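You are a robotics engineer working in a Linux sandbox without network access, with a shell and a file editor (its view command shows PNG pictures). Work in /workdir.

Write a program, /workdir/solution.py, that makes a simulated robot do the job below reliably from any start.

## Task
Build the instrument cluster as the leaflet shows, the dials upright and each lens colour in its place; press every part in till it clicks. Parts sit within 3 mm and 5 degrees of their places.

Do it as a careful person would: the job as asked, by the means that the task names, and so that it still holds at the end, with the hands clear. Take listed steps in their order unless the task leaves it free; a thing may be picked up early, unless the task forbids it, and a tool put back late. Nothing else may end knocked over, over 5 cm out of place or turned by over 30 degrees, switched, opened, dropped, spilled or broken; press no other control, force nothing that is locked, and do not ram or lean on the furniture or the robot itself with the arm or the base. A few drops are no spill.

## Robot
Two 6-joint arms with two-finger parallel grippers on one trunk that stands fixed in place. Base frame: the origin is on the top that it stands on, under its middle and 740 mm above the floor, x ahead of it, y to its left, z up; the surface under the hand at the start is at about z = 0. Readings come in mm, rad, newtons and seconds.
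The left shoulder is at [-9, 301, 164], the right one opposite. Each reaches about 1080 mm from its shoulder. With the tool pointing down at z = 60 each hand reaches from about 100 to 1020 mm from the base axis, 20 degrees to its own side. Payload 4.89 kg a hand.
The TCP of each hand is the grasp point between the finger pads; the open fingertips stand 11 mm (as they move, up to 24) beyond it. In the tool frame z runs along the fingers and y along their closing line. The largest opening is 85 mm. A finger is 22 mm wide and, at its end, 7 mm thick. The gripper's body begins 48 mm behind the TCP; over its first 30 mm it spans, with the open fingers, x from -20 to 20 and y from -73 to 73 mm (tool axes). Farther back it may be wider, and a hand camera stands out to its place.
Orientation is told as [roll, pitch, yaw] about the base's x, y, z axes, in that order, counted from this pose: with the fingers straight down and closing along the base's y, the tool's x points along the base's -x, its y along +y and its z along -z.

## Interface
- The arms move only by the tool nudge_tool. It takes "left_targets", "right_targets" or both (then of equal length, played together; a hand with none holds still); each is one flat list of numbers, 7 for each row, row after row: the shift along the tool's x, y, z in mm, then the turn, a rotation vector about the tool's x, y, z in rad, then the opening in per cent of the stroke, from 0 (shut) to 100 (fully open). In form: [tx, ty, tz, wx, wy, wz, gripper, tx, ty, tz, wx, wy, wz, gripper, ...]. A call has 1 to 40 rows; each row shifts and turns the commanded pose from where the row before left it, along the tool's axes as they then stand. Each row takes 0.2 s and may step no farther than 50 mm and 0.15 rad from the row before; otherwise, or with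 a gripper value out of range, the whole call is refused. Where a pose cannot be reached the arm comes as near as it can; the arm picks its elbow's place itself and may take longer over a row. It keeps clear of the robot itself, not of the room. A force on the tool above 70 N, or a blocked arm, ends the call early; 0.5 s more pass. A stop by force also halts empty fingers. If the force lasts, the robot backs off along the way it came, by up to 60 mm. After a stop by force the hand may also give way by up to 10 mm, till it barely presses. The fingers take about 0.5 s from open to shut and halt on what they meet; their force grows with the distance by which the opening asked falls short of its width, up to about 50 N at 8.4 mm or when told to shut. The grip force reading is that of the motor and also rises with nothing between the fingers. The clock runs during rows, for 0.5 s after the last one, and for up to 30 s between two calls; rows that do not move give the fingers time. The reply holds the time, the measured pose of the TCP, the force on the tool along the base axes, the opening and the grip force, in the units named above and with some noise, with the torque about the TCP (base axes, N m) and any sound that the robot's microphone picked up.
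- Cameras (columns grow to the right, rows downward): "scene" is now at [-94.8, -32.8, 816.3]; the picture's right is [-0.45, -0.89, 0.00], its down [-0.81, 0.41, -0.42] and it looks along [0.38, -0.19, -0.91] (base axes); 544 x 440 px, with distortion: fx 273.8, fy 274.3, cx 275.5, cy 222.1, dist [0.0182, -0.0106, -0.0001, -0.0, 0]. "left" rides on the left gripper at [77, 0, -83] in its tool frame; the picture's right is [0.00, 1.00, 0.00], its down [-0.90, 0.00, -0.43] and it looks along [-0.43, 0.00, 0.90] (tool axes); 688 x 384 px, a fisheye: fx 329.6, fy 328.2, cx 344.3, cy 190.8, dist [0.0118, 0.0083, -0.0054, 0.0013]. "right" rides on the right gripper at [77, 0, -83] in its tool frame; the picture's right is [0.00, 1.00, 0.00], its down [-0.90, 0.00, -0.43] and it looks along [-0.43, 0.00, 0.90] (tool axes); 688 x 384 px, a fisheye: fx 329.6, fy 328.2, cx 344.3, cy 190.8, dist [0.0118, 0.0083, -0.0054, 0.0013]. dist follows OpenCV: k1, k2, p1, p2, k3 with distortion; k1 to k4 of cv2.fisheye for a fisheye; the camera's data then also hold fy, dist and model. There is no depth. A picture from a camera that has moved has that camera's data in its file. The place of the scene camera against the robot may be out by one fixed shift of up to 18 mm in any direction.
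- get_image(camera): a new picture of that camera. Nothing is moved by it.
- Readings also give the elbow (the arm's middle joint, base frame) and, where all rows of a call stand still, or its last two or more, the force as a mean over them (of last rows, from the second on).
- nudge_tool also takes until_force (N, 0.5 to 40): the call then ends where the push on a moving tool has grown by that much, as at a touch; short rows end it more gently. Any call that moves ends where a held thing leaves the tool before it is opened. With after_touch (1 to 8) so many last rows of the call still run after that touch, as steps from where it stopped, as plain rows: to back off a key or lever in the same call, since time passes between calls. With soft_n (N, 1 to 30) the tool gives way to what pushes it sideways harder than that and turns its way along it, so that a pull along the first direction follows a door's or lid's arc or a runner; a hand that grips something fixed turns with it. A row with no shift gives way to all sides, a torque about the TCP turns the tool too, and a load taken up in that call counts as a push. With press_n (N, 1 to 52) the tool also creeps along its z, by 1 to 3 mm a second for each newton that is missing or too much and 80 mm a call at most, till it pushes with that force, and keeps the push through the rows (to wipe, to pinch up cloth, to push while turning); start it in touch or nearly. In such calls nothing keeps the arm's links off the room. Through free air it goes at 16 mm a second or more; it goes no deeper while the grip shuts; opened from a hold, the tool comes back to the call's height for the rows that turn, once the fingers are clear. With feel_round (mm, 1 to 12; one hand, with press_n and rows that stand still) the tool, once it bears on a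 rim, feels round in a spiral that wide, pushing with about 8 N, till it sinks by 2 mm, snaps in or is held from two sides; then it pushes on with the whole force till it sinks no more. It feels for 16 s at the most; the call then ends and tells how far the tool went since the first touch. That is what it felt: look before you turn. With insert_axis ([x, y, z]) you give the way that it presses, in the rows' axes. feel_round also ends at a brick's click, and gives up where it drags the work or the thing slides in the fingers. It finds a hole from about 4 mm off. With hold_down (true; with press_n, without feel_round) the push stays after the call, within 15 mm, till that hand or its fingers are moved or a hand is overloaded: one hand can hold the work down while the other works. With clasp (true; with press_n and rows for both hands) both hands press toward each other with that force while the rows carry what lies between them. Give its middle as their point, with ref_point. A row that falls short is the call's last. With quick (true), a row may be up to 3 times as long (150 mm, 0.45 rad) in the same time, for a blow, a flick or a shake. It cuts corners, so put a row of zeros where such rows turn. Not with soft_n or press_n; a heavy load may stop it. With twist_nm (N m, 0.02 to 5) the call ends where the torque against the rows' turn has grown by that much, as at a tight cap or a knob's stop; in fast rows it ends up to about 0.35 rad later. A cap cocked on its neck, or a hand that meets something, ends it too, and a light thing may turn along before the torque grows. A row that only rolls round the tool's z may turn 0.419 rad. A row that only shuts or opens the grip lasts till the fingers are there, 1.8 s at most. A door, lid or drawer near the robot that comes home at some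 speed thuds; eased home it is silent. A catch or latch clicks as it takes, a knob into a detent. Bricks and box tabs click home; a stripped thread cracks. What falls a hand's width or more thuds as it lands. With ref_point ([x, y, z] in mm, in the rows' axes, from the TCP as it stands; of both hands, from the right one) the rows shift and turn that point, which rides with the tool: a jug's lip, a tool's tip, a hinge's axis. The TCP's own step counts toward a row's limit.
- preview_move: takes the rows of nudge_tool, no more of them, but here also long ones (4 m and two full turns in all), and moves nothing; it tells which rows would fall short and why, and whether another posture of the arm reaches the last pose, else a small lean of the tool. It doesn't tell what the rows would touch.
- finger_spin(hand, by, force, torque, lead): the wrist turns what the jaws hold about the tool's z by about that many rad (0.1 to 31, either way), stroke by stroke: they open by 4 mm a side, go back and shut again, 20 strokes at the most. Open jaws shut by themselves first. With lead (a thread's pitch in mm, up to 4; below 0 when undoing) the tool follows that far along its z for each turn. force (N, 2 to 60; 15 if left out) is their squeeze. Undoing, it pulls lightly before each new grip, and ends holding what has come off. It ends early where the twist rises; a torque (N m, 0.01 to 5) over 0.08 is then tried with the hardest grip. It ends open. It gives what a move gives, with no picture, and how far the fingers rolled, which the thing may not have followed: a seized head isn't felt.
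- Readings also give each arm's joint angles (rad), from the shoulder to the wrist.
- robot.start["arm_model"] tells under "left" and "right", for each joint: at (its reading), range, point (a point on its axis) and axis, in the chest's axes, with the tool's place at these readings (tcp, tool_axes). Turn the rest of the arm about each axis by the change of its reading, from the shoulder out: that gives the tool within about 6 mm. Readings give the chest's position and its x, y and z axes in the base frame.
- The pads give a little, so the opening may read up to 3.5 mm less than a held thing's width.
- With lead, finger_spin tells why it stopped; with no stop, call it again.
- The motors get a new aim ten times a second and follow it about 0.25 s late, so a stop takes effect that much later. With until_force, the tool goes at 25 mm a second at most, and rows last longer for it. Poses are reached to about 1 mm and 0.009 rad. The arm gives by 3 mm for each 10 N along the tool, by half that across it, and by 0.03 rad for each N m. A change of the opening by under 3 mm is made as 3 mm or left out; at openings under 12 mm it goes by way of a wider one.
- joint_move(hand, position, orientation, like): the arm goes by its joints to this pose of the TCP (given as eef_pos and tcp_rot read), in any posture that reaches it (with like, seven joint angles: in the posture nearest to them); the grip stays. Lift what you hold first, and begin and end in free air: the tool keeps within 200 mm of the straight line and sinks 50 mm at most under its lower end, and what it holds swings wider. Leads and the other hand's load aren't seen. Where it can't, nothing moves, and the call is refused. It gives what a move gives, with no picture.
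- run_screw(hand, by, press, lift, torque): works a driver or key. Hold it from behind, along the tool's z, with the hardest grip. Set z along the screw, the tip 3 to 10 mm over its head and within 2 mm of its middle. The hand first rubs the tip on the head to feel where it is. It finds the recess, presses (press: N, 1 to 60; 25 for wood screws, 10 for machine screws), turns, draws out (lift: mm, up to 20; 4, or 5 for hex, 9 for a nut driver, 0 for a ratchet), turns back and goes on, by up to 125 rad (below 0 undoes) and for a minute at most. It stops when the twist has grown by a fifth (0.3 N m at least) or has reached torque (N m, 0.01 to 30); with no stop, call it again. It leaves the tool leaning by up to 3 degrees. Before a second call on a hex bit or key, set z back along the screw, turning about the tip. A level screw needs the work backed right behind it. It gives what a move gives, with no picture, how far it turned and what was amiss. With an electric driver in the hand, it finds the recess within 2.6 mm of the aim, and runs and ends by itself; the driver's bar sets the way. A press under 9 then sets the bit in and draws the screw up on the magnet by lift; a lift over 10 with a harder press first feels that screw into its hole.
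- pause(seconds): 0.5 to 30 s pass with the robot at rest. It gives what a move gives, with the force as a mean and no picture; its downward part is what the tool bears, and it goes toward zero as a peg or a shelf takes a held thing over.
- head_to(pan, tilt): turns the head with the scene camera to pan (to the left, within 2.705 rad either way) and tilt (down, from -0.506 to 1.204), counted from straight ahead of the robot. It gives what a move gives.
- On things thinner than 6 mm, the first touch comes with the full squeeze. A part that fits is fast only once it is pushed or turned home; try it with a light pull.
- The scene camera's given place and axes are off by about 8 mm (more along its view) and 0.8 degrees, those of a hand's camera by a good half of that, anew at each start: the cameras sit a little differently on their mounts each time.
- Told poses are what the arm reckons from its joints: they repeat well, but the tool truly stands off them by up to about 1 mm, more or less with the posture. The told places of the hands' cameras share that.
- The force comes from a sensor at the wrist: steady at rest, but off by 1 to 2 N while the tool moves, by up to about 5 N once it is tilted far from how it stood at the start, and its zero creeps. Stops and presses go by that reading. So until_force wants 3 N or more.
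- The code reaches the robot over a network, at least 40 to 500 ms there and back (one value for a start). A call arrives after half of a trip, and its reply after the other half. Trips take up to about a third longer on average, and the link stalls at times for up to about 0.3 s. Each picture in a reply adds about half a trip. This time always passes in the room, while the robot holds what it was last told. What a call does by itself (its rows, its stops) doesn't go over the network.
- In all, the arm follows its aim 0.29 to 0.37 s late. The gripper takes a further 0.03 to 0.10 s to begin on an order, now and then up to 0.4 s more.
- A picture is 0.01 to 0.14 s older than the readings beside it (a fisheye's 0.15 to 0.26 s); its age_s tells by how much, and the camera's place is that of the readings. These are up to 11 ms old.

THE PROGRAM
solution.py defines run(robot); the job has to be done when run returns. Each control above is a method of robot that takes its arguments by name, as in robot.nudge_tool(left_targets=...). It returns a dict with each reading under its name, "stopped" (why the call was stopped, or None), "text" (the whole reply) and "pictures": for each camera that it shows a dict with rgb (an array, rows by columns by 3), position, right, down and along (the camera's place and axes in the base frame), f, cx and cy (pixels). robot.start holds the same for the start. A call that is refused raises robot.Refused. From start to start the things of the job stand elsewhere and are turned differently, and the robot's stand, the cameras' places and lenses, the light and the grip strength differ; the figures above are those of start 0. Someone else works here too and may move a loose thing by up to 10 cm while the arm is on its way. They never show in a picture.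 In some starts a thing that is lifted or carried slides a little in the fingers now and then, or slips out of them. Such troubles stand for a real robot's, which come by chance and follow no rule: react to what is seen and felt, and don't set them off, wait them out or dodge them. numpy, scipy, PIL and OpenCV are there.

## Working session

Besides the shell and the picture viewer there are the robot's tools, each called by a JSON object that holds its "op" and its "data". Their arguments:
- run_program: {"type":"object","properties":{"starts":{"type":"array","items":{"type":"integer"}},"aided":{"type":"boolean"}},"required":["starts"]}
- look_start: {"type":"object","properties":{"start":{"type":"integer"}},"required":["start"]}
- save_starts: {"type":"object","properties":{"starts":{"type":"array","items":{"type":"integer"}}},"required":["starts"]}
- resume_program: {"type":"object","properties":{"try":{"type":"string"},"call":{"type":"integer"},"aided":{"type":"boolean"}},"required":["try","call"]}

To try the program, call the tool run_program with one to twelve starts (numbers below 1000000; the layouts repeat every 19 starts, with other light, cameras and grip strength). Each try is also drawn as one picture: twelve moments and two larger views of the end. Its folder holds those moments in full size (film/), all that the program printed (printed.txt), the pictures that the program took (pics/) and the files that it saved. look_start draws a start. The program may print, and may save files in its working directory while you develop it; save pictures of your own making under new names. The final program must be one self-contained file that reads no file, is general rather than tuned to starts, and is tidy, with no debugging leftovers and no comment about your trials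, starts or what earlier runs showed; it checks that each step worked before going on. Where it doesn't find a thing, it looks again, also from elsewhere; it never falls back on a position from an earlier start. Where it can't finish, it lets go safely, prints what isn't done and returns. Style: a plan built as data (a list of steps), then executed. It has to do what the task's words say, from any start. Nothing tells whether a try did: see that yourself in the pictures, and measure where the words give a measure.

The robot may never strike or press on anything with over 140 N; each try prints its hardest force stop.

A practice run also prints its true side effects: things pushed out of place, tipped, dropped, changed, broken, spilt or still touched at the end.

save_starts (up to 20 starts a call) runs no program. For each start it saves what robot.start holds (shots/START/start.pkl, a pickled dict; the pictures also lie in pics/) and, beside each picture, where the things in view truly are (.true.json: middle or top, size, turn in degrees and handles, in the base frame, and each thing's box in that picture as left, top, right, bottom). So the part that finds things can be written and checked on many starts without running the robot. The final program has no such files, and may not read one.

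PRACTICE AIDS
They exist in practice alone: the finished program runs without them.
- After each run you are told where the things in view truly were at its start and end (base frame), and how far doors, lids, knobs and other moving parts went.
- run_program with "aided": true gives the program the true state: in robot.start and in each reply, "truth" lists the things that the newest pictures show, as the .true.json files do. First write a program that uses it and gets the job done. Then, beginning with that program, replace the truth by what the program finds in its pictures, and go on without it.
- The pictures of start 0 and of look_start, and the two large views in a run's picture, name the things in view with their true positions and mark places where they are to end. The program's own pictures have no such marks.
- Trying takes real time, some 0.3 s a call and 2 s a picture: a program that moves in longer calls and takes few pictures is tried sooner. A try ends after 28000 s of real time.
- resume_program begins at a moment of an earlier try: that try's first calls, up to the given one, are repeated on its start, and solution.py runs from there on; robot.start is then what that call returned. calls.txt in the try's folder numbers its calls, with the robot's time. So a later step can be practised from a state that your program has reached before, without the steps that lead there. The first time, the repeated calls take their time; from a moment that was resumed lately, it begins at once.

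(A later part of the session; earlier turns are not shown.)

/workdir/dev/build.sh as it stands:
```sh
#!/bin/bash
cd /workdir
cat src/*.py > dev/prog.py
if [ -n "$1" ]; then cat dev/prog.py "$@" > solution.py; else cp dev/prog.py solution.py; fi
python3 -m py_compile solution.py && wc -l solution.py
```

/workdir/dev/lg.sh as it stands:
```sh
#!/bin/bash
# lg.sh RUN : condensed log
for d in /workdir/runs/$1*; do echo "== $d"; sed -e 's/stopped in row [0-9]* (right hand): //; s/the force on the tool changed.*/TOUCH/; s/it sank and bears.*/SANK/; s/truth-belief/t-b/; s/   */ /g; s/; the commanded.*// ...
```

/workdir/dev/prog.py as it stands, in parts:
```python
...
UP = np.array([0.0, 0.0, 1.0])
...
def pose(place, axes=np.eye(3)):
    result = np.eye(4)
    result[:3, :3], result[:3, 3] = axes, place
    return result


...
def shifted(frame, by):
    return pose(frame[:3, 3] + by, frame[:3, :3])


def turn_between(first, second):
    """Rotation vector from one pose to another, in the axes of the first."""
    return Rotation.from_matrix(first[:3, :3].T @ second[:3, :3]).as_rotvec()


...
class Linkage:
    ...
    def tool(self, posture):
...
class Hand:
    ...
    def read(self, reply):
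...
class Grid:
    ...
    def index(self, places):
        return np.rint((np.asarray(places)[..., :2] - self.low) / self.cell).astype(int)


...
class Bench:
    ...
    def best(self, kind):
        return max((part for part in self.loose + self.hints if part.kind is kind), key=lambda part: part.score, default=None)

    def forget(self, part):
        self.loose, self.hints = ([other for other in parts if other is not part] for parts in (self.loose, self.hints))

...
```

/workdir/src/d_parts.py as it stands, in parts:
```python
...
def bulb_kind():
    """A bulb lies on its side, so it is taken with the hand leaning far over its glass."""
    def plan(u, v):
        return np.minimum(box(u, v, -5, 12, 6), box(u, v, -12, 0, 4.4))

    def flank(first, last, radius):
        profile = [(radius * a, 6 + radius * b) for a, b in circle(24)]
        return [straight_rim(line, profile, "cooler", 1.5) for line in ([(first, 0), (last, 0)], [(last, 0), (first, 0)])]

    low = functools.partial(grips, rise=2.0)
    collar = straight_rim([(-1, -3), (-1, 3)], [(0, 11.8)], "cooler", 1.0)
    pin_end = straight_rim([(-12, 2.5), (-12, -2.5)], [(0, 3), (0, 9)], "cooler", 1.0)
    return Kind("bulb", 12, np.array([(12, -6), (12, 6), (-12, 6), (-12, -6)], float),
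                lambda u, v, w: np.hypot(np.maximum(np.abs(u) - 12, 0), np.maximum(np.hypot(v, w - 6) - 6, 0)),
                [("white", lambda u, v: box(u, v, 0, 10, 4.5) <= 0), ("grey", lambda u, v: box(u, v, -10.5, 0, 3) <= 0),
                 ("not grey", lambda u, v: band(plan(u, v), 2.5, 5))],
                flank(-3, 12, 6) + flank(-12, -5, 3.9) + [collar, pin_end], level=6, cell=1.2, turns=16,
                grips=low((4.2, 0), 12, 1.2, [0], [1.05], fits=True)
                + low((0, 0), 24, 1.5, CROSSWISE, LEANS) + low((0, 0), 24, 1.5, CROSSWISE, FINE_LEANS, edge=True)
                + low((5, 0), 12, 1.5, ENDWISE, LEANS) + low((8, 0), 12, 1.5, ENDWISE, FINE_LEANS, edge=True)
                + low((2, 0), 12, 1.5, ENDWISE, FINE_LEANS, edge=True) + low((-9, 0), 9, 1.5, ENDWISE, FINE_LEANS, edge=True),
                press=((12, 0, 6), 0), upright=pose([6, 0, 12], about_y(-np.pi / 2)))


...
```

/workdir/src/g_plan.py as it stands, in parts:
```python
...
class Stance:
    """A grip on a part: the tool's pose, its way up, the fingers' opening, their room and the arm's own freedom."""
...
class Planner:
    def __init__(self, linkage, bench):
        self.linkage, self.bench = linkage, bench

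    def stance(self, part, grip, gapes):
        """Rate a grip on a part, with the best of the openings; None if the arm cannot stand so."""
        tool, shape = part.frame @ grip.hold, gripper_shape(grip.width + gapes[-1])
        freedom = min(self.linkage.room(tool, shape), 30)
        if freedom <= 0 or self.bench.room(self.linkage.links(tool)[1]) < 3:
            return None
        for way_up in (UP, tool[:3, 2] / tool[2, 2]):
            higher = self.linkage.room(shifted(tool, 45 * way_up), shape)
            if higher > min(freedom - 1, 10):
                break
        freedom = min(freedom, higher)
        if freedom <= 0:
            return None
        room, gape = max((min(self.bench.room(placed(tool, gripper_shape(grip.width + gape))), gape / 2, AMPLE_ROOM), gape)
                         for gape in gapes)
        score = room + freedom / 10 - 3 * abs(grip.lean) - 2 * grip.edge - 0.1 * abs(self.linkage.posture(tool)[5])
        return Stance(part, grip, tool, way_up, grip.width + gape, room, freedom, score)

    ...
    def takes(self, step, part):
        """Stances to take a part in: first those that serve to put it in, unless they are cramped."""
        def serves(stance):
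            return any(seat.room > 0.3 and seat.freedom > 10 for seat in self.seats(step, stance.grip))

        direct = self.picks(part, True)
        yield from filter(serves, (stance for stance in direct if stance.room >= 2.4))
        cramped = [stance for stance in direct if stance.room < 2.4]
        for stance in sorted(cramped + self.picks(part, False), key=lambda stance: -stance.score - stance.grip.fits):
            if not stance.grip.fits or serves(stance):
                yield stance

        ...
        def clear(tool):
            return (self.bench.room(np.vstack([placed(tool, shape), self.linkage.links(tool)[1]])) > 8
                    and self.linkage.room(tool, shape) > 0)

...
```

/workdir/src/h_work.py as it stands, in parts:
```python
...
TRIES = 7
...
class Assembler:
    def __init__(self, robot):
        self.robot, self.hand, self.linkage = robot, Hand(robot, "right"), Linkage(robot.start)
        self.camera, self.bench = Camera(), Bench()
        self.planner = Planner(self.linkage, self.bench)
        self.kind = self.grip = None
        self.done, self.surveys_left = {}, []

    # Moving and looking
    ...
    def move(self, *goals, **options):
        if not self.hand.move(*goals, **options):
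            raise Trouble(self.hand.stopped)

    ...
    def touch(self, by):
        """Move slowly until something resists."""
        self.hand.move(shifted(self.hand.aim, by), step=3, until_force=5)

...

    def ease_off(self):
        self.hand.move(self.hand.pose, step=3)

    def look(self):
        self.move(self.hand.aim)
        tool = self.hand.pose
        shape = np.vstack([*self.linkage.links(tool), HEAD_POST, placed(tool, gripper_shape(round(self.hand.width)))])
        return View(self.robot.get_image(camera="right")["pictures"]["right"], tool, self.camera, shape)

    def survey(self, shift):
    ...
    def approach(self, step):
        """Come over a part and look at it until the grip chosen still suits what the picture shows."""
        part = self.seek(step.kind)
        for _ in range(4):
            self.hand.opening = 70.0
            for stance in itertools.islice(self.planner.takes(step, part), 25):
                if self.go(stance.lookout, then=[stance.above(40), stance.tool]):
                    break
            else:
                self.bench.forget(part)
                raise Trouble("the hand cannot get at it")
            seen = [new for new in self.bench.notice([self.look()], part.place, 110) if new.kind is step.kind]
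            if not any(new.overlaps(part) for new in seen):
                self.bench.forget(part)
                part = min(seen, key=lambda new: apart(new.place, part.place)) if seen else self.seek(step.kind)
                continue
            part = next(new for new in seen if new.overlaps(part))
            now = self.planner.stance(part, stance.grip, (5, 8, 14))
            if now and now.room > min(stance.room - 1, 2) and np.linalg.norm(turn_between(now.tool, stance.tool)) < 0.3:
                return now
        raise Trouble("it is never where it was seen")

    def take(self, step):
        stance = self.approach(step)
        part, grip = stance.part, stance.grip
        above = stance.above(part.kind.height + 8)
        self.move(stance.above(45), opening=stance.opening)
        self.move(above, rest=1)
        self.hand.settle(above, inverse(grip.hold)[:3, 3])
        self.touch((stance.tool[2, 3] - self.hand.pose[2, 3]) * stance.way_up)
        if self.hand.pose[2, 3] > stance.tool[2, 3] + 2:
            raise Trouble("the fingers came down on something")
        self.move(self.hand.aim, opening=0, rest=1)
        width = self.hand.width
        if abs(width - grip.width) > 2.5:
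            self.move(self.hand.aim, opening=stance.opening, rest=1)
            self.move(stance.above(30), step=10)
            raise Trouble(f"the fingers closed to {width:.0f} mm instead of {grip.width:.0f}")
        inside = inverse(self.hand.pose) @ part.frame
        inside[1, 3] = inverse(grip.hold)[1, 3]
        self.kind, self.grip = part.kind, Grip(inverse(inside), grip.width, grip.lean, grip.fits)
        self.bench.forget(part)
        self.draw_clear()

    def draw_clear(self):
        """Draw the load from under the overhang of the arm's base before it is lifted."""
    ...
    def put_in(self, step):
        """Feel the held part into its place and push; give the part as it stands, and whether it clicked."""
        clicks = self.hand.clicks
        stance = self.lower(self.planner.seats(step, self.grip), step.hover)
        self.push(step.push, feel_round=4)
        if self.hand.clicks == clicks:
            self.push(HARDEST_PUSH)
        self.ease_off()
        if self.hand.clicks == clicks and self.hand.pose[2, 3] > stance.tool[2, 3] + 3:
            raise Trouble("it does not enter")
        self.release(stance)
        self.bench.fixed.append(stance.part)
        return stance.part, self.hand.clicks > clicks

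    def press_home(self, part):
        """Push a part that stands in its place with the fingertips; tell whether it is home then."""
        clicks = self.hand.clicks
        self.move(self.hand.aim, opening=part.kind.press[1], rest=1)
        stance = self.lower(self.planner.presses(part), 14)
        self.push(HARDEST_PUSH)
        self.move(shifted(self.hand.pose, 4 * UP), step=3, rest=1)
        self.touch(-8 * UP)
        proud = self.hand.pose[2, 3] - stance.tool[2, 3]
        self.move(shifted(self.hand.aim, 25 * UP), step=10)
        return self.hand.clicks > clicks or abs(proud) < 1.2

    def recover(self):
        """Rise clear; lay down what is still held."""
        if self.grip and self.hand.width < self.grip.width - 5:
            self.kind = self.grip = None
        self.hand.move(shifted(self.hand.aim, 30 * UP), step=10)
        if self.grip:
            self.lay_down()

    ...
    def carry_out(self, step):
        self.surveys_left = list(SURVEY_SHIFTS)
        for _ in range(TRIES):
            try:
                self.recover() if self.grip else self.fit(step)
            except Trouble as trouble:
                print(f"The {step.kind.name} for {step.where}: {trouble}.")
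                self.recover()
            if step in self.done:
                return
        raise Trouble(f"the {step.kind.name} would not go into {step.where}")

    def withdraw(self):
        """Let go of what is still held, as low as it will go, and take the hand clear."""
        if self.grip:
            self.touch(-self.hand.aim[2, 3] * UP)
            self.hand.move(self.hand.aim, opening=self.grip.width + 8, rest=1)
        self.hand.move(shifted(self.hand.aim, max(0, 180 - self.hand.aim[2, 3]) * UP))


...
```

```bash
cd /workdir && dev/lg.sh 026_start81 | grep -v "preview" | sed -n '2,60p'
```

```text
 1 4 SURVEY
 74 101 STEP bulb socket 5
 78 134 take at [413.5 -68.6 1.2] az-253 lean1.05 w12 fit1 edge0 room5.0 free30 score 0.93
 85 147 gripped 12.0
 95 171 {'until_force': 5} [ 315.4 -354.6 60.2] F [-0. -0. -1.] w 12.0 [] TOUCH
 95 171 lowered at [ 304.5 -374. 33.2] az-119 lean1.05 w12 fit1 edge0 room4.7 free30 miss [-0.2 -0.2 6. ]
 96 179 {'press_n': 42, 'feel_round': 4} [ 316.5 -352.5 51.8] F [-0. -3. -2.] w 12.0 ['heard: snap'] SANK
 97 180 release miss [-0.3 0.2 0.2] F [-1. -3. -3.]
 99 183 STEP bulb socket 4
 103 192 take at [244.5 -68.7 1.2] az-20 lean1.05 w12 fit1 edge0 room5.0 free30 score 1.00
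 113 209 gripped 12.0
 122 226 {'until_force': 5} [ 316.3 -321.7 55.1] F [ 0. -0. 0.] w 12.0 [] TOUCH
 122 226 lowered at [ 304.5 -342. 33.2] az-119 lean1.05 w12 fit1 edge0 room3.8 free30 miss [0.6 0.6 1.2]
 123 236 {'press_n': 42, 'feel_round': 4} [ 316.6 -320.5 52.2] F [ 0. -0. 0.] w 12.0 ['heard: snap'] SANK
 124 237 release miss [-0.1 0.6 0.1] F [-0. -1. -0.]
 126 240 STEP bulb socket 3
 130 249 take at [ 194.8 -477.3 1.2] az-49 lean0.60 w24 fit0 edge0 room4.0 free23 score 0.88
 140 266 gripped 23.9
 149 281 {'until_force': 5} [ 465.9 -363.7 31.8] F [-0. 0. -1.] w 23.9 [] TOUCH
 149 281 lowered at [ 460. -360. 1.2] az-29 lean0.60 w24 fit0 edge0 room5.0 free30 miss [-0.5 0.2 2.1]
 149 281 release miss [-0.6 0.3 2.1] F [-0. 0. -1.]
 155 291 take at [ 459.6 -360.9 1.2] az-121 lean1.05 w12 fit1 edge0 room5.0 free30 score 0.93
 159 300 gripped 12.0
 163 310 {'until_force': 5} [ 316.2 -289.3 55.5] F [-0. 0. 0.] w 12.0 [] TOUCH
 163 310 lowered at [ 304.4 -310. 33.2] az-119 lean1.05 w12 fit1 edge0 room4.0 free30 miss [0.1 0.5 1.5]
 164 318 {'press_n': 42, 'feel_round': 4} [ 317.1 -288.1 52.3] F [ 1. -0. 0.] w 12.0 ['heard: snap'] SANK
 165 319 release miss [-0. 0.3 0.5] F [ 0. -0. -1.]
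 167 322 STEP bulb socket 2
 175 336 take at [ 200.1 -292.5 1.2] az14 lean0.38 w24 fit0 edge1 room0.3 free29 score 0.91
 185 353 gripped 23.9
 188 358 {'until_force': 5} [281.3 -99.1 29. ] F [-0. -0. 0.] w 23.9 [] TOUCH
 188 358 lowered at [ 280. -100. 1.2] az30 lean0.38 w24 fit0 edge0 room5.0 free30 miss [-0.1 -0.1 0.2]
 188 358 release miss [ 0. -0. 0.2] F [-0. -0. 0.]
 194 368 take at [279.6 -99.3 1.2] az-240 lean1.05 w12 fit1 edge0 room5.0 free30 score 0.92
 204 385 gripped 12.0
 208 402 {'until_force': 5} [ 316. -258. 57.5] F [ 0. 0. -1.] w 12.0 [] TOUCH
 208 402 lowered at [ 304.4 -278. 33.2] az-120 lean1.05 w12 fit1 edge0 room3.7 free30 miss [0.3 0.6 3.2]
 209 410 {'press_n': 42, 'feel_round': 4} [ 317. -256.4 52.2] F [-2. -2. -0.] w 12.0 ['heard: snap'] SANK
 210 411 release miss [-0. 0.6 0.2] F [-2. -2. -1.]
 212 414 STEP bulb socket 1
 216 423 take at [ 426.8 -135.5 1.2] az32 lean0.00 w12 fit0 edge0 room5.0 free30 score 0.82
 225 439 gripped 12.0
 232 451 {'until_force': 5} [ 439.9 -135.1 26.8] F [-1. 0. -0.] w 12.0 [] TOUCH
 232 451 lowered at [ 440. -140. 1.2] az89 lean0.00 w12 fit0 edge0 room5.0 free30 miss [-0.1 0.1 0. ]
 232 451 release miss [0. 0.1 0. ] F [-1. 0. -0.]
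 238 460 take at [ 440. -139.2 1.2] az-269 lean1.05 w12 fit1 edge0 room5.0 free30 score 0.99
 242 468 gripped 12.0
 246 480 {'until_force': 5} [ 320. -227.9 55. ] F [0. 0. 0.] w 12.0 [] TOUCH
 246 480 lowered at [ 303.1 -245. 33.2] az-134 lean1.05 w12 fit1 edge0 room2.3 free29 miss [0.5 0.3 1.4]
 247 488 {'press_n': 42, 'feel_round': 4} [ 320.9 -226.8 51.8] F [-0. -1. -0.] w 12.0 ['heard: snap'] SANK
 248 489 release miss [0. 0.4 0.3] F [-0. -1. -1.]
 250 492 STEP speedometer the left well
 254 502 take at [ 220.9 -162.2 1.2] az55 lean0.00 w55 fit1 edge0 room5.0 free30 score 0.89
 258 511 gripped 55.7
 261 518 {'until_force': 5} [ 354.6 -269.4 61.6] F [-0. 0. -0.] w 55.2 [] TOUCH
 261 518 lowered at [ 354.4 -269.7 16.7] az-229 lean0.00 w55 fit1 edge0 room5.0 free30 miss [ 0.5 0.3 10.3]
 262 527 {'press_n': 48, 'feel_round': 4} [ 352.4 -269.7 43.5] F [ 0. -0. 1.] w 54.7 [] SANK
 263 530 {'press_n': 52} [ 352.4 -269.7 43.4] F [-14. -1. 53.] w 54.7 [] 
 264 532 release miss [-1.9 -0.1 -7.8] F [ 5. -1. 5.]
```

```bash
cd /workdir && cat > dev/ed.py <<'E'
def sub(f,a,b,n=1):
    f='/workdir/src/'+f if '/' not in f else f
    s=open(f).read(); assert s.count(a)>=1,(f,a); open(f,'w').write(s.replace(a,b,n))
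def cut(f,a,b,new):
    f='/workdir/src/'+f if '/' not in f else f
    s=open(f).read(); i=s.index(a); j=s.index(b,i+1) if b else len(s); open(f,'w').write(s[:i]+new+s[j:])
E
cd dev && python3 - <<'P'
from ed import *
sub('d_parts.py','low((-9, 0), 9, 1.5','low((-9, 0), 10.5, 1.5')
h='h_work.py'
sub(h,'''    def ease_off(self):
        self.hand.move(self.hand.pose, step=3)
''','''    def ease_off(self):
        self.hand.move(self.hand.pose, step=3)

    def rise(self, height):
        """Go straight up; coming off a thing may stop the first move."""
        goal = shifted(self.hand.aim, height * UP)
        if not self.hand.move(goal, step=10):
            self.hand.move(goal, step=10)
''')
sub(h,'''        self.kind = self.grip = None
        self.move(shifted(self.hand.aim, 25 * UP), step=10)
''','''        self.kind = self.grip = None
        self.rise(25)
''')
sub(h,'''        self.move(shifted(self.hand.pose, 4 * UP), step=3, rest=1)
        self.touch(-8 * UP)
        proud = self.hand.pose[2, 3] - stance.tool[2, 3]
        self.move(shifted(self.hand.aim, 25 * UP), step=10)
''','''        self.ease_off()
        self.rise(4)
        self.touch(-8 * UP)
        proud = self.hand.pose[2, 3] - stance.tool[2, 3]
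        self.rise(25)
''')
sub(h,'''        self.hand.move(shifted(self.hand.aim, 30 * UP), step=10)
        if self.grip:''','''        self.rise(30)
        if self.grip:''')
sub(h,'''        self.hand.move(shifted(self.hand.aim, max(0, 180 - self.hand.aim[2, 3]) * UP))
''','''        self.rise(max(0, 180 - self.hand.aim[2, 3]))
''')
sub(h,'''        part, grip = stance.part, stance.grip
        above =''','''        part, grip = stance.part, stance.grip
        self.planner.tried.append(stance)
        above =''')
sub(h,'''        self.bench.forget(part)
        self.draw_clear()
''','''        self.bench.forget(part)
        self.planner.tried.clear()
        self.draw_clear()
''')
sub(h,'''        for _ in range(TRIES):
            try:''','''        for _ in range(TRIES):
            if not (self.grip or self.surveys_left or self.bench.best(step.kind)):
                break
            try:''')
g='g_plan.py'
sub(g,'''        self.linkage, self.bench = linkage, bench
''','''        self.linkage, self.bench, self.tried = linkage, bench, []
''')
sub(g,'''        return Stance(part, grip, tool, way_up''','''        score -= 4 * sum(other.grip.width == grip.width and np.linalg.norm(other.tool[:3, 3] - tool[:3, 3]) < 10
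                         and np.linalg.norm(turn_between(other.tool, tool)) < 0.3 for other in self.tried)
        return Stance(part, grip, tool, way_up''')
sub(g,'if stance.room >= 2.4))','if stance.room >= 2.4 and not self.tried))')
sub(g,'cramped = [stance for stance in direct if stance.room < 2.4]','cramped = [stance for stance in direct if stance.room < 2.4 or self.tried]')
P
cd .. && dev/build.sh dev/t_log.py
```

```text
1393 solution.py
```

{"op": "run_program", "data": {"starts": [63,65,66,67,68,69,70,71], "aided": true}}

```text
start 63: the program ran to its end; ended at 1040 s after 510 calls; force stops 1, the hardest at 70 N; side effects: none; picture: runs/027_start63/film.png
truly, at the start (base frame, mm): warning bulb middle [319.0, -131.0, 6.0], turned -156.0 degrees; warning bulb middle [416.0, -217.0, 6.0], turned 112.0 degrees; warning bulb middle [190.0, -336.0, 6.0], turned -8.0 degrees; warning bulb middle [256.0, -336.0, 6.0], turned -100.0 degrees; warning bulb middle [340.0, -565.0, 6.0], turned -85.0 degrees; speedometer middle [128.0, -113.0, 13.0], turned 83.0 degrees; fuel gauge middle [468.0, -259.0, 13.0], turned -172.0 degrees; cluster cover middle [218.0, -553.0, 20.0], turned -45.0 degrees; large bezel middle [449.0, -355.0, 7.0], turned 160.0 degrees; small bezel middle [320.0, -189.0, 7.0], turned 13.0 degrees; orange lens middle [455.0, -525.0, 8.0], turned 30.0 degrees; green lens middle [396.0, -529.0, 8.0], turned 12.0 degrees; blue lens middle [463.0, -572.0, 8.0], turned -109.0 degrees; red lens middle [138.0, -309.0, 8.0], turned 129.0 degrees; orange lens middle [421.0, -613.0, 8.0], turned -105.0 degrees; footrest washer middle [398.0, 95.0, 12.0], turned -90.0 degrees
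truly, at the end (base frame, mm): warning bulb middle [307.0, -323.0, 32.0], turned 58.0 degrees; warning bulb middle [307.0, -355.0, 32.0], turned 56.0 degrees; warning bulb middle [307.0, -387.0, 32.0], turned 13.0 degrees; warning bulb middle [307.0, -291.0, 32.0], turned 43.0 degrees; warning bulb middle [307.0, -419.0, 32.0], turned 58.0 degrees; speedometer middle [356.0, -320.0, 29.0], turned -90.0 degrees; fuel gauge middle [356.0, -397.0, 29.0], turned -89.0 degrees; cluster cover middle [339.0, -355.0, 42.0], turned -90.0 degrees; large bezel middle [354.0, -320.0, 50.0], turned 176.0 degrees; small bezel middle [354.0, -397.0, 50.0], turned -15.0 degrees; orange lens middle [307.0, -291.0, 51.0], turned 1.0 degrees; green lens middle [307.0, -323.0, 51.0], turned 42.0 degrees; blue lens middle [307.0, -355.0, 51.0], turned -123.0 degrees; red lens middle [307.0, -387.0, 51.0], turned -170.0 degrees; orange lens middle [307.0, -419.0, 51.0], turned -120.0 degrees; leaflet middle [609.0, -383.0, 133.0], turned -91.0 degrees
calls 510 clock 1039.9 cpu 50

start 65: the program ran to its end; ended at 564 s after 328 calls; force stops 0; side effects: none; picture: runs/027_start65/film.png
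truly, at the start (base frame, mm): warning bulb middle [132.0, -281.0, 6.0], turned -135.0 degrees; warning bulb middle [450.0, -268.0, 6.0], turned -133.0 degrees; warning bulb middle [250.0, -333.0, 6.0], turned 77.0 degrees; warning bulb middle [329.0, -65.0, 6.0], turned -62.0 degrees; warning bulb middle [179.0, -308.0, 6.0], turned 164.0 degrees; speedometer middle [210.0, -85.0, 13.0], turned -179.0 degrees; fuel gauge middle [440.0, 12.0, 13.0], turned 13.0 degrees; cluster cover middle [211.0, -461.0, 20.0], turned -125.0 degrees; large bezel middle [110.0, -19.0, 7.0], turned 40.0 degrees; small bezel middle [414.0, -86.0, 7.0], turned 152.0 degrees; orange lens middle [153.0, -223.0, 8.0], turned -123.0 degrees; green lens middle [443.0, -379.0, 8.0], turned 109.0 degrees; blue lens middle [252.0, -229.0, 8.0], turned -13.0 degrees; red lens middle [383.0, -494.0, 8.0], turned -39.0 degrees; orange lens middle [422.0, -437.0, 8.0], turned 14.0 degrees; clutch spring middle [337.0, -741.0, 12.0], turned -90.0 degrees
truly, at the end (base frame, mm): warning bulb middle [132.0, -281.0, 6.0], turned -135.0 degrees; warning bulb middle [307.0, -319.0, 32.0], turned 59.0 degrees; warning bulb middle [250.0, -333.0, 6.0], turned 77.0 degrees; warning bulb middle [307.0, -287.0, 32.0], turned 60.0 degrees; warning bulb middle [241.0, 0.0, 6.0], turned 119.0 degrees; speedometer middle [210.0, -85.0, 13.0], turned -179.0 degrees; fuel gauge middle [440.0, 12.0, 13.0], turned 13.0 degrees; cluster cover middle [211.0, -461.0, 20.0], turned -125.0 degrees; large bezel middle [110.0, -19.0, 7.0], turned 40.0 degrees; small bezel middle [414.0, -86.0, 7.0], turned 152.0 degrees; orange lens middle [153.0, -223.0, 8.0], turned -123.0 degrees; green lens middle [443.0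, -379.0, 8.0], turned 109.0 degrees; blue lens middle [252.0, -229.0, 8.0], turned -13.0 degrees; red lens middle [383.0, -494.0, 8.0], turned -39.0 degrees; orange lens middle [422.0, -437.0, 8.0], turned 14.0 degrees; footrest nut middle [313.0, 85.0, 7.0], turned -90.0 degrees
The bulb for socket 5: the fingers came down on something.
The bulb for socket 5: the fingers came down on something.
The bulb for socket 5: the fingers came down on something.
The bulb for socket 4: the fingers came down on something.
The bulb for socket 3: the hand cannot get at it.
Stopped: the bulb would not go into socket 3.
Not done: the bulb is not in socket 3.
Not done: the bulb is not in socket 2.
Not done: the bulb is not in socket 1.
Not done: the speedometer is not in the left well.
Not done: the fuel gauge is not in the right well.
Not done: the cover is not in the housing.
Not done: the large bezel is not in the left window.
Not done: the small bezel is not in the right window.
Not done: the green lens is not in hole 2.
Not done: the red lens is not in hole 4.
Not done: the orange lens is not in hole 1.
Not done: the blue lens is not in hole 3.
Not done: the orange lens is not in hole 5.
calls 328 clock 563.6 cpu 44

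start 66: the program ran to its end; ended at 863 s after 452 calls; force stops 0; side effects: none; picture: runs/027_start66/film.png
truly, at the start (base frame, mm): warning bulb middle [185.0, -194.0, 6.0], turned 46.0 degrees; warning bulb middle [400.0, 0.0, 6.0], turned 134.0 degrees; warning bulb middle [188.0, -339.0, 6.0], turned 37.0 degrees; warning bulb middle [149.0, 13.0, 6.0], turned 3.0 degrees; speedometer middle [266.0, -82.0, 13.0], turned 173.0 degrees; fuel gauge middle [229.0, 63.0, 13.0], turned -147.0 degrees; cluster cover middle [231.0, -456.0, 20.0], turned 18.0 degrees; large bezel middle [466.0, -149.0, 7.0], turned 25.0 degrees; small bezel middle [163.0, -130.0, 7.0], turned -9.0 degrees; orange lens middle [480.0, -387.0, 8.0], turned 8.0 degrees; green lens middle [263.0, -348.0, 8.0], turned -143.0 degrees; blue lens middle [433.0, -216.0, 8.0], turned -178.0 degrees; red lens middle [442.0, -261.0, 8.0], turned -61.0 degrees; orange lens middle [379.0, -96.0, 8.0], turned 19.0 degrees; leaflet middle [625.0, -283.0, 133.0], turned -92.0 degrees; footrest nut middle [313.0, 85.0, 7.0], turned -90.0 degrees
truly, at the end (base frame, mm): warning bulb middle [307.0, -255.0, 32.0], turned 58.0 degrees; warning bulb middle [307.0, -191.0, 32.0], turned -29.0 degrees; warning bulb middle [307.0, -223.0, 32.0], turned 59.0 degrees; warning bulb middle [307.0, -319.0, 32.0], turned 58.0 degrees; speedometer middle [356.0, -220.0, 29.0], turned -88.0 degrees; fuel gauge middle [356.0, -297.0, 29.0], turned -89.0 degrees; cluster cover middle [339.0, -255.0, 42.0], turned -90.0 degrees; large bezel middle [354.0, -220.0, 50.0], turned 25.0 degrees; small bezel middle [354.0, -297.0, 50.0], turned -52.0 degrees; orange lens middle [307.0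, -191.0, 51.0], turned 84.0 degrees; green lens middle [307.0, -223.0, 51.0], turned -157.0 degrees; blue lens middle [307.0, -255.0, 51.0], turned -133.0 degrees; red lens middle [307.0, -287.0, 51.0], turned -60.0 degrees; orange lens middle [307.0, -319.0, 51.0], turned -70.0 degrees; leaflet middle [607.0, 335.0, 133.0], turned -90.0 degrees; leaflet middle [625.0, -283.0, 133.0], turned -92.0 degrees
The cover for the housing: the fingers came down on something.
calls 452 clock 862.6 cpu 48

start 67: the program ran to its end; ended at 1008 s after 506 calls; force stops 0; side effects: none; picture: runs/027_start67/film.png
truly, at the start (base frame, mm): warning bulb middle [223.0, -116.0, 6.0], turned 9.0 degrees; warning bulb middle [167.0, -381.0, 6.0], turned -146.0 degrees; warning bulb middle [137.0, -262.0, 6.0], turned -123.0 degrees; warning bulb middle [338.0, -433.0, 6.0], turned 74.0 degrees; warning bulb middle [454.0, -268.0, 6.0], turned -67.0 degrees; speedometer middle [75.0, -157.0, 13.0], turned -16.0 degrees; fuel gauge middle [407.0, 26.0, 13.0], turned 37.0 degrees; cluster cover middle [217.0, -497.0, 20.0], turned -7.0 degrees; large bezel middle [405.0, -76.0, 7.0], turned -32.0 degrees; small bezel middle [462.0, -182.0, 7.0], turned 20.0 degrees; orange lens middle [439.0, -322.0, 8.0], turned -83.0 degrees; green lens middle [157.0, -335.0, 8.0], turned 144.0 degrees; blue lens middle [390.0, -449.0, 8.0], turned 49.0 degrees; red lens middle [382.0, -511.0, 8.0], turned 33.0 degrees; orange lens middle [261.0, -347.0, 8.0], turned -31.0 degrees; leaflet middle [613.0, -224.0, 133.0], turned -88.0 degrees
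truly, at the end (base frame, mm): warning bulb middle [307.0, -319.0, 32.0], turned 58.0 degrees; warning bulb middle [307.0, -287.0, 32.0], turned 62.0 degrees; warning bulb middle [307.0, -223.0, 32.0], turned 60.0 degrees; warning bulb middle [307.0, -191.0, 32.0], turned -29.0 degrees; warning bulb middle [307.0, -255.0, 32.0], turned 59.0 degrees; speedometer middle [356.0, -220.0, 29.0], turned -89.0 degrees; fuel gauge middle [356.0, -297.0, 29.0], turned -89.0 degrees; cluster cover middle [339.0, -255.0, 42.0], turned -90.0 degrees; large bezel middle [354.0, -220.0, 50.0], turned -46.0 degrees; small bezel middle [354.0, -297.0, 50.0], turned 7.0 degrees; orange lens middle [307.0, -191.0, 51.0], turned -143.0 degrees; green lens middle [307.0, -223.0, 51.0], turned -96.0 degrees; blue lens middle [307.0, -255.0, 51.0], turned 141.0 degrees; red lens middle [307.0, -287.0, 51.0], turned 79.0 degrees; orange lens middle [307.0, -319.0, 51.0], turned -105.0 degrees; leaflet middle [607.0, 335.0, 133.0], turned -90.0 degrees
calls 506 clock 1007.9 cpu 51

start 68: the program ran to its end; ended at 999 s after 518 calls; force stops 0; side effects: none; picture: runs/027_start68/film.png
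truly, at the start (base frame, mm): warning bulb middle [471.0, -221.0, 6.0], turned -57.0 degrees; warning bulb middle [292.0, 39.0, 6.0], turned 74.0 degrees; warning bulb middle [194.0, -18.0, 6.0], turned 161.0 degrees; warning bulb middle [136.0, 7.0, 6.0], turned -112.0 degrees; warning bulb middle [486.0, -329.0, 6.0], turned -162.0 degrees; speedometer middle [121.0, -102.0, 13.0], turned 123.0 degrees; fuel gauge middle [431.0, -45.0, 13.0], turned -157.0 degrees; cluster cover middle [281.0, -454.0, 20.0], turned 172.0 degrees; large bezel middle [264.0, -66.0, 7.0], turned -70.0 degrees; small bezel middle [418.0, -155.0, 7.0], turned -31.0 degrees; orange lens middle [294.0, -130.0, 8.0], turned 91.0 degrees; green lens middle [441.0, -321.0, 8.0], turned -67.0 degrees; blue lens middle [262.0, -193.0, 8.0], turned 179.0 degrees; red lens middle [271.0, -310.0, 8.0], turned -90.0 degrees; orange lens middle [410.0, -447.0, 8.0], turned -55.0 degrees; leaflet middle [622.0, -305.0, 133.0], turned -89.0 degrees
truly, at the end (base frame, mm): warning bulb middle [307.0, -223.0, 32.0], turned 59.0 degrees; warning bulb middle [307.0, -191.0, 32.0], turned -28.0 degrees; warning bulb middle [307.0, -319.0, 32.0], turned 58.0 degrees; warning bulb middle [307.0, -255.0, 32.0], turned 60.0 degrees; speedometer middle [356.0, -220.0, 29.0], turned -89.0 degrees; fuel gauge middle [356.0, -297.0, 29.0], turned -88.0 degrees; cluster cover middle [339.0, -255.0, 42.0], turned -90.0 degrees; large bezel middle [354.0, -220.0, 50.0], turned -98.0 degrees; small bezel middle [354.0, -297.0, 50.0], turned -45.0 degrees; orange lens middle [307.0, -319.0, 51.0], turned -43.0 degrees; green lens middle [307.0, -223.0, 51.0], turned -52.0 degrees; blue lens middle [307.0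, -255.0, 51.0], turned -140.0 degrees; red lens middle [307.0, -287.0, 51.0], turned -75.0 degrees; orange lens middle [307.0, -191.0, 51.0], turned -84.0 degrees; leaflet middle [622.0, -305.0, 133.0], turned -89.0 degrees; leaflet middle [607.0, 335.0, 133.0], turned -90.0 degrees
The bulb for socket 5: the fingers closed to 0 mm instead of 24.
calls 518 clock 999.2 cpu 53

start 69: the program ran to its end; ended at 1086 s after 549 calls; force stops 0; side effects: none; picture: runs/027_start69/film.png
truly, at the start (base frame, mm): warning bulb middle [419.0, -279.0, 6.0], turned 51.0 degrees; warning bulb middle [367.0, -298.0, 6.0], turned 165.0 degrees; warning bulb middle [310.0, -22.0, 6.0], turned -65.0 degrees; warning bulb middle [206.0, -249.0, 6.0], turned -153.0 degrees; warning bulb middle [429.0, -94.0, 6.0], turned 19.0 degrees; speedometer middle [106.0, 25.0, 13.0], turned 146.0 degrees; fuel gauge middle [67.0, -290.0, 13.0], turned -77.0 degrees; cluster cover middle [223.0, -415.0, 20.0], turned -92.0 degrees; large bezel middle [243.0, -47.0, 7.0], turned -73.0 degrees; small bezel middle [376.0, 108.0, 7.0], turned 109.0 degrees; orange lens middle [418.0, -51.0, 8.0], turned -120.0 degrees; green lens middle [365.0, -198.0, 8.0], turned -30.0 degrees; blue lens middle [341.0, -372.0, 8.0], turned -98.0 degrees; red lens middle [235.0, -303.0, 8.0], turned -91.0 degrees; orange lens middle [379.0, -415.0, 8.0], turned -42.0 degrees; leaflet middle [580.0, -223.0, 133.0], turned -89.0 degrees
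truly, at the end (base frame, mm): warning bulb middle [257.0, -141.0, 32.0], turned -73.0 degrees; warning bulb middle [257.0, -269.0, 32.0], turned 58.0 degrees; warning bulb middle [257.0, -173.0, 32.0], turned -13.0 degrees; warning bulb middle [257.0, -205.0, 32.0], turned 60.0 degrees; warning bulb middle [257.0, -237.0, 32.0], turned 58.0 degrees; speedometer middle [306.0, -170.0, 29.0], turned -89.0 degrees; fuel gauge middle [306.0, -247.0, 29.0], turned -93.0 degrees; cluster cover middle [289.0, -205.0, 42.0], turned -90.0 degrees; large bezel middle [304.0, -170.0, 50.0], turned -100.0 degrees; small bezel middle [304.0, -247.0, 50.0], turned 82.0 degrees; orange lens middle [257.0, -269.0, 51.0], turned -89.0 degrees; green lens middle [257.0, -173.0, 51.0], turned -13.0 degrees; blue lens middle [257.0, -205.0, 51.0], turned -23.0 degrees; red lens middle [257.0, -237.0, 51.0], turned -136.0 degrees; orange lens middle [257.0, -141.0, 51.0], turned 49.0 degrees; leaflet middle [557.0, 385.0, 133.0], turned -90.0 degrees
The fuel gauge for the right well: the fingers closed to 0 mm instead of 45.
calls 549 clock 1086.1 cpu 56

start 70: the program ran to its end; ended at 492 s after 268 calls; force stops 0; side effects: none; picture: runs/027_start70/film.png
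truly, at the start (base frame, mm): warning bulb middle [158.0, -248.0, 6.0], turned 8.0 degrees; warning bulb middle [403.0, -330.0, 6.0], turned 174.0 degrees; warning bulb middle [460.0, -362.0, 6.0], turned 39.0 degrees; warning bulb middle [174.0, -388.0, 6.0], turned 174.0 degrees; warning bulb middle [252.0, -516.0, 6.0], turned 109.0 degrees; speedometer middle [338.0, -58.0, 13.0], turned -179.0 degrees; fuel gauge middle [227.0, -69.0, 13.0], turned 25.0 degrees; cluster cover middle [337.0, -470.0, 20.0], turned -87.0 degrees; large bezel middle [433.0, -127.0, 7.0], turned 111.0 degrees; small bezel middle [470.0, 23.0, 7.0], turned 119.0 degrees; orange lens middle [62.0, -251.0, 8.0], turned 86.0 degrees; green lens middle [103.0, -318.0, 8.0], turned 137.0 degrees; blue lens middle [452.0, -299.0, 8.0], turned 103.0 degrees; red lens middle [434.0, -245.0, 8.0], turned 75.0 degrees; orange lens middle [439.0, -413.0, 8.0], turned -31.0 degrees; leaflet middle [612.0, -236.0, 133.0], turned -89.0 degrees
truly, at the end (base frame, mm): warning bulb middle [140.0, -80.0, 6.0], turned 90.0 degrees; warning bulb middle [403.0, -330.0, 6.0], turned 174.0 degrees; warning bulb middle [460.0, -362.0, 6.0], turned 39.0 degrees; warning bulb middle [174.0, -388.0, 6.0], turned 174.0 degrees; warning bulb middle [307.0, -319.0, 32.0], turned 58.0 degrees; speedometer middle [338.0, -58.0, 13.0], turned -179.0 degrees; fuel gauge middle [227.0, -69.0, 13.0], turned 25.0 degrees; cluster cover middle [337.0, -470.0, 20.0], turned -87.0 degrees; large bezel middle [433.0, -127.0, 7.0], turned 111.0 degrees; small bezel middle [470.0, 23.0, 7.0], turned 119.0 degrees; orange lens middle [62.0, -251.0, 8.0], turned 86.0 degrees; green lens middle [103.0, -318.0, 8.0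], turned 137.0 degrees; blue lens middle [452.0, -299.0, 8.0], turned 103.0 degrees; red lens middle [434.0, -245.0, 8.0], turned 75.0 degrees; orange lens middle [439.0, -413.0, 8.0], turned -31.0 degrees; clamp nut middle [233.0, 140.0, 6.0], turned -90.0 degrees
Stopped: the bulb would not go into socket 4.
Not done: the bulb is not in socket 4.
Not done: the bulb is not in socket 3.
Not done: the bulb is not in socket 2.
Not done: the bulb is not in socket 1.
Not done: the speedometer is not in the left well.
Not done: the fuel gauge is not in the right well.
Not done: the cover is not in the housing.
Not done: the large bezel is not in the left window.
Not done: the small bezel is not in the right window.
Not done: the green lens is not in hole 2.
Not done: the red lens is not in hole 4.
Not done: the orange lens is not in hole 1.
Not done: the blue lens is not in hole 3.
Not done: the orange lens is not in hole 5.
calls 268 clock 492.2 cpu 38

start 71: the program ran to its end; ended at 786 s after 436 calls; force stops 0; side effects: none; picture: runs/027_start71/film.png
truly, at the start (base frame, mm): warning bulb middle [338.0, -291.0, 6.0], turned 86.0 degrees; warning bulb middle [20.0, -297.0, 6.0], turned 7.0 degrees; warning bulb middle [254.0, 84.0, 6.0], turned -131.0 degrees; warning bulb middle [414.0, -272.0, 6.0], turned -161.0 degrees; warning bulb middle [403.0, -329.0, 6.0], turned -47.0 degrees; speedometer middle [148.0, -5.0, 13.0], turned 151.0 degrees; fuel gauge middle [386.0, -92.0, 13.0], turned -26.0 degrees; cluster cover middle [232.0, -393.0, 20.0], turned -113.0 degrees; large bezel middle [89.0, -257.0, 7.0], turned -106.0 degrees; small bezel middle [50.0, 86.0, 7.0], turned 93.0 degrees; orange lens middle [349.0, -358.0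, 8.0], turned -42.0 degrees; green lens middle [434.0, -232.0, 8.0], turned 106.0 degrees; blue lens middle [371.0, -201.0, 8.0], turned 137.0 degrees; red lens middle [408.0, -419.0, 8.0], turned -20.0 degrees; orange lens middle [438.0, -483.0, 8.0], turned 120.0 degrees; leaflet middle [562.0, -807.0, 133.0], turned -90.0 degrees
truly, at the end (base frame, mm): warning bulb middle [338.0, -291.0, 6.0], turned 86.0 degrees; warning bulb middle [257.0, -205.0, 32.0], turned 59.0 degrees; warning bulb middle [257.0, -173.0, 32.0], turned -14.0 degrees; warning bulb middle [257.0, -237.0, 32.0], turned 58.0 degrees; warning bulb middle [257.0, -269.0, 32.0], turned 59.0 degrees; speedometer middle [148.0, -5.0, 13.0], turned 151.0 degrees; fuel gauge middle [386.0, -92.0, 13.0], turned -26.0 degrees; cluster cover middle [232.0, -393.0, 20.0], turned -113.0 degrees; large bezel middle [89.0, -257.0, 7.0], turned -106.0 degrees; small bezel middle [50.0, 86.0, 7.0], turned 93.0 degrees; orange lens middle [349.0, -358.0, 8.0], turned -42.0 degrees; green lens middle [434.0, -232.0, 8.0], turned 106.0 degrees; blue lens middle [371.0, -201.0, 8.0], turned 137.0 degrees; red lens middle [408.0, -419.0, 8.0], turned -20.0 degrees; orange lens middle [438.0, -483.0, 8.0], turned 120.0 degrees; friction plate middle [358.0, -585.0, 12.0], turned -90.0 degrees
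The bulb for socket 1: it is never where it was seen.
The bulb for socket 1: it is never where it was seen.
The bulb for socket 1: it is never where it was seen.
The bulb for socket 1: the hand cannot get at it.
The bulb for socket 1: the hand cannot get at it.
Stopped: the bulb would not go into socket 1.
Not done: the bulb is not in socket 1.
Not done: the speedometer is not in the left well.
Not done: the fuel gauge is not in the right well.
Not done: the cover is not in the housing.
Not done: the large bezel is not in the left window.
Not done: the small bezel is not in the right window.
Not done: the green lens is not in hole 2.
Not done: the red lens is not in hole 4.
Not done: the orange lens is not in hole 1.
Not done: the blue lens is not in hole 3.
Not done: the orange lens is not in hole 5.
calls 436 clock 786.1 cpu 110
```

```bash
cd /workdir; dev/lg.sh 027_start65 | grep -v "release miss\|preview\|TOUCH\|Not done" | cut -c1-130 | head -50;  dev/lg.sh 027_start70 | grep -v "release miss\|preview\|TOUCH\|Not done" | cut -c1-130 | tail -24; dev/lg.sh 027_start63 | grep -B4 -A6 -i "70 N\|above\|force on"| cut -c1-170 | head -30
```

```text
== /workdir/runs/027_start65
 1 3 SURVEY
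 74 104 STEP bulb socket 5
 78 136 take at [ 178.7 -307.9 0.8] az72 lean0.45 w24 fit0 edge0 room4.0 free30 score 0.97
 83 145 gripped 24.0
 92 160 lowered at [240. 0. 0.8] az29 lean0.45 w24 fit0 edge0 room5.0 free30 miss [ 0.6 0.4 -0.4]
 98 171 take at [329. -65.5 0.8] az-62 lean1.05 w12 fit1 edge0 room3.1 free30 score 0.87
 102 180 SAY The bulb for socket 5: the fingers came down on something.
 102 180 RECOVER
 110 192 take at [ 250.5 -332.6 0.8] az77 lean0.80 w12 fit0 edge1 room0.3 free30 score 0.93
 114 201 SAY The bulb for socket 5: the fingers came down on something.
 114 201 RECOVER
 122 213 take at [ 250.3 -332.4 0.8] az-104 lean-0.60 w12 fit0 edge1 room-0.6 free30 score 0.78
 126 222 SAY The bulb for socket 5: the fingers came down on something.
 126 222 RECOVER
 131 233 take at [ 449.3 -268.4 0.8] az47 lean0.00 w12 fit0 edge0 room5.0 free30 score 1.00
 135 242 gripped 11.9
 138 248 lowered at [360. 0. 0.8] az89 lean0.00 w12 fit0 edge0 room5.0 free30 miss [-0.3 -0.3 -0.1]
 145 263 take at [ 3.595e+02 -3.000e-01 8.000e-01] az-89 lean1.05 w12 fit1 edge0 room5.0 free30 score 0.99
 149 272 gripped 11.9
 155 284 lowered at [ 304. -324.1 32.8] az-119 lean1.05 w12 fit1 edge0 room4.1 free30 miss [0.7 0.4 1.5]
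 156 292 {'press_n': 42, 'feel_round': 4} [ 316.7 -302.9 52. ] F [-1. 0. 0.] w 11.9 ['heard: snap'] SANK
 159 296 STEP bulb socket 4
 163 303 take at [329. -65. 0.8] az-62 lean1.05 w12 fit1 edge0 room3.5 free30 score 0.87
 167 312 SAY The bulb for socket 4: the fingers came down on something.
 167 312 RECOVER
 172 322 take at [328.8 -65.3 0.8] az27 lean0.00 w24 fit0 edge0 room5.0 free30 score 0.97
 176 330 gripped 24.0
 179 335 lowered at [320. -60. 0.8] az29 lean0.00 w24 fit0 edge0 room5.0 free30 miss [ 0.6 0.3 -0.1]
 185 346 take at [320.8 -59.9 0.8] az-59 lean1.05 w12 fit1 edge0 room4.7 free30 score 0.84
 189 354 gripped 11.9
 194 365 lowered at [ 304. -292.1 32.8] az-120 lean1.05 w12 fit1 edge0 room4.1 free30 miss [0.3 0.6 5. ]
 195 372 {'press_n': 42, 'feel_round': 4} [ 316.6 -270.3 51.6] F [1. 0. 1.] w 11.9 ['heard: snap'] SANK
 198 376 STEP bulb socket 3
 201 376 SAY The bulb for socket 3: the hand cannot get at it.
 201 376 RECOVER
 209 390 take at [2.398e+02 1.000e-01 8.000e-01] az31 lean0.00 w24 fit0 edge0 room5.0 free30 score 0.95
 213 399 gripped 24.0
 217 406 lowered at [240. 0. 0.8] az29 lean0.00 w24 fit0 edge0 room5.0 free30 miss [0.5 0.5 0.1]
 226 414 take at [240.3 1. 0.8] az29 lean0.00 w24 fit0 edge0 room5.0 free30 score 0.97
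 230 422 gripped 24.0
 239 436 lowered at [240. 0. 0.8] az30 lean0.00 w24 fit0 edge0 room5.0 free30 miss [ 0.2 0.5 -0.1]
 248 445 take at [240.1 0.3 0.8] az29 lean0.00 w24 fit0 edge0 room5.0 free30 score 0.95
 252 454 gripped 24.0
 255 458 lowered at [240. 0. 0.8] az29 lean0.00 w24 fit0 edge0 room5.0 free30 miss [ 0.1 0.1 -0.2]
 264 467 take at [2.399e+02 2.000e-01 8.000e-01] az30 lean0.00 w24 fit0 edge0 room5.0 free30 score 0.95
 274 484 gripped 24.0
 278 491 lowered at [240. 0. 0.8] az29 lean0.00 w24 fit0 edge0 room5.0 free30 miss [-0.3 -0.2 0. ]
 287 500 take at [2.394e+02 1.000e-01 8.000e-01] az29 lean0.00 w24 fit0 edge0 room5.0 free30 score 0.97
 291 508 gripped 24.0
 108 224 STEP bulb socket 4
 112 235 take at [ 158.8 -247.8 0.8] az-261 lean0.30 w24 fit0 edge0 room5.0 free30 score 0.98
 117 246 gripped 24.1
 123 260 lowered at [140. -80. 0.8] az-179 lean0.30 w24 fit0 edge0 room5.0 free30 miss [ 0.5 0.7 -0.3]
 132 272 take at [140.6 -78.9 0.8] az89 lean0.00 w12 fit0 edge0 room5.0 free30 score 0.86
 140 288 gripped 12.5
 149 302 lowered at [140. -80. 0.8] az89 lean0.00 w12 fit0 edge0 room5.0 free30 miss [-0.5 0.6 -0.1]
 158 312 take at [139.6 -79.3 0.8] az89 lean0.00 w12 fit0 edge0 room5.0 free30 score 0.86
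 164 325 gripped 12.5
 171 337 lowered at [140. -80. 0.8] az89 lean0.00 w12 fit0 edge0 room5.0 free30 miss [0.1 0.1 0. ]
 180 347 take at [139.9 -80.3 0.8] az-269 lean0.00 w12 fit0 edge0 room5.0 free30 score 0.86
 184 356 gripped 11.9
 193 371 lowered at [140. -80. 0.8] az89 lean0.00 w12 fit0 edge0 room5.0 free30 miss [-0.6 0.7 0.2]
 202 382 take at [139.8 -79.5 0.8] az-268 lean0.00 w12 fit0 edge0 room5.0 free30 score 0.83
 206 391 gripped 12.5
 215 406 lowered at [140. -80. 0.8] az-269 lean0.00 w12 fit0 edge0 room5.0 free30 miss [ 0.4 0.2 -0.3]
 224 416 take at [140.5 -80.1 0.8] az-269 lean0.00 w12 fit0 edge0 room5.0 free30 score 0.84
 231 431 gripped 12.5
 240 446 lowered at [140. -80. 0.8] az-269 lean0.00 w12 fit0 edge0 room5.0 free30 miss [ 0.9 0.9 -0.2]
 249 456 take at [141. -79.1 0.8] az89 lean0.00 w12 fit0 edge0 room5.0 free30 score 0.83
 259 475 gripped 11.9
 265 485 lowered at [140. -80. 0.8] az89 lean0.00 w12 fit0 edge0 room5.0 free30 miss [-0.1 0.7 -0.1]
 267 488 SAY Stopped: the bulb would not go into socket 4.
 268 492 SAY calls 268 clock 492.2 cpu 38
 280 568 {'press_n': 52} [ 354.3 -319.4 46.7] F [-12. 4. 52.] w 55.6 [] 
 281 570 release miss [-1.2 0.4 -4.6] F [3. 0. 3.]
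 289 586 {'until_force': 5} [ 353.8 -319.7 69.7] F [-1. 1. -0.] w 37.2 [] TOUCH
 289 586 lowered at [ 354.3 -319.9 16.7] az0 lean0.00 w37 fit0 edge0 room0.0 free30 miss [-0.5 0.2 4.3]
 290 588 {'press_n': 52} [ 354.9 -319.8 65.1] F [0. 1. 3.] w 36.3 ['heard: snap'] the force on the tool passed its limit at 70 N (the readings are from after the stop)
 293 592 {'until_force': 5} [ 354.2 -319.7 65.3] F [-1. 1. 1.] w 36.8 [] TOUCH
 294 594 PRESS_HOME speedometer True
 294 594 STEP fuel gauge the right well
 298 599 take at [ 467.7 -257.1 1.2] az-31 lean0.00 w45 fit1 edge0 room5.0 free30 score 0.97
 303 610 gripped 45.6
 309 622 {'until_force': 5} [ 354.7 -396.8 55.3] F [-1. 0. 3.] w 45.6 [] TOUCH
```

```bash
cd /workdir && dev/lg.sh 027_start71 | grep -v "release miss\|TOUCH\|Not done" | cut -c1-130 | tail -28; grep -h "PRESS_HOME\|pop\|'press_n': 52" runs/027*/log.txt | cut -c1-150
```

```text
   (6 previews)
 259 493 SURVEY
 300 565 SAY The bulb for socket 1: it is never where it was seen.
 300 565 RECOVER
 306 575 preview: right hand would fall short: row 9, 10, 11, 14, 15 (row 9: the arm would meet the other arm; short by 7.0 mm and
 307 575 preview: right hand would fall short: row 9, 10, 11, 14, 15 (row 9: the arm would meet the other arm; short by 7.0 mm and
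   (3 previews)
 312 584 SURVEY
 354 651 preview: right hand would fall short: row 16, 17, 18, 19, 20, 21, 22 (row 16: the arm would meet the other arm; short by 
 355 651 preview: right hand would fall short: row 16, 17, 18, 19, 20, 21, 22 (row 16: the arm would meet the other arm; short by 
   (3 previews)
 360 661 SAY The bulb for socket 1: it is never where it was seen.
 360 661 RECOVER
 362 663 preview: right hand would fall short: row 9, 10, 11, 12, 13, 14, 15, 16 (row 9: the arm would meet the other arm; short b
 363 663 preview: right hand would fall short: row 9, 10, 11, 12, 13, 14, 15, 16 (row 9: the arm would meet the other arm; short b
   (3 previews)
 376 681 SURVEY
 417 751 SAY The bulb for socket 1: it is never where it was seen.
 417 751 RECOVER
 419 754 preview: right hand would fall short: row 16, 17, 18, 19, 20, 21 (row 16: the arm would meet the other arm; short by 12.0
 420 754 preview: right hand would fall short: row 16, 17, 18, 19, 20, 21 (row 16: the arm would meet the other arm; short by 12.0
   (3 previews)
 429 772 SAY The bulb for socket 1: the hand cannot get at it.
 429 772 RECOVER
 434 781 SAY The bulb for socket 1: the hand cannot get at it.
 434 781 RECOVER
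 435 784 SAY Stopped: the bulb would not go into socket 1.
 436 786 SAY calls 436 clock 786.1 cpu 110
 280   568     {'press_n': 52} [ 354.3 -319.4   46.7] F [-12.   4.  52.] w 55.6 [] 
 290   588     {'press_n': 52} [ 354.9 -319.8   65.1] F [0. 1. 3.] w 36.3 ['heard: snap'] stopped in row 7 (right hand): the force on the tool passed 
 294   594   PRESS_HOME speedometer True
 311   609     {'press_n': 52} [ 355.  -261.    65.8] F [-15.  -3.  54.] w 35.3 ['heard: snap'] 
 313   613     {} [ 354.8 -261.    65.9] F [-0. -1. -0.] w 46.1 ['heard: pop'] 
 321   626     {'press_n': 52} [ 354.3 -260.1   72.2] F [-14.  -3.  52.] w 0.0 ['heard: snap'] 
 325   631   PRESS_HOME cover True
 132   261     {'press_n': 52} [ 315.7 -271.2   47.2] F [-14.   4.  49.] w 12.0 ['heard: snap'] 
 166   309     {'press_n': 52} [ 316.3 -271.6   47.1] F [-17.   7.  51.] w 12.0 ['heard: snap'] 
 348   697     {'press_n': 52} [ 355.2 -261.6   65.3] F [-19.  -2.  52.] w 35.3 [] 
 362   718     {'press_n': 52} [ 354.  -261.4   71.9] F [-14.  -2.  53.] w 0.0 ['heard: snap'] 
 366   724   PRESS_HOME cover True
```

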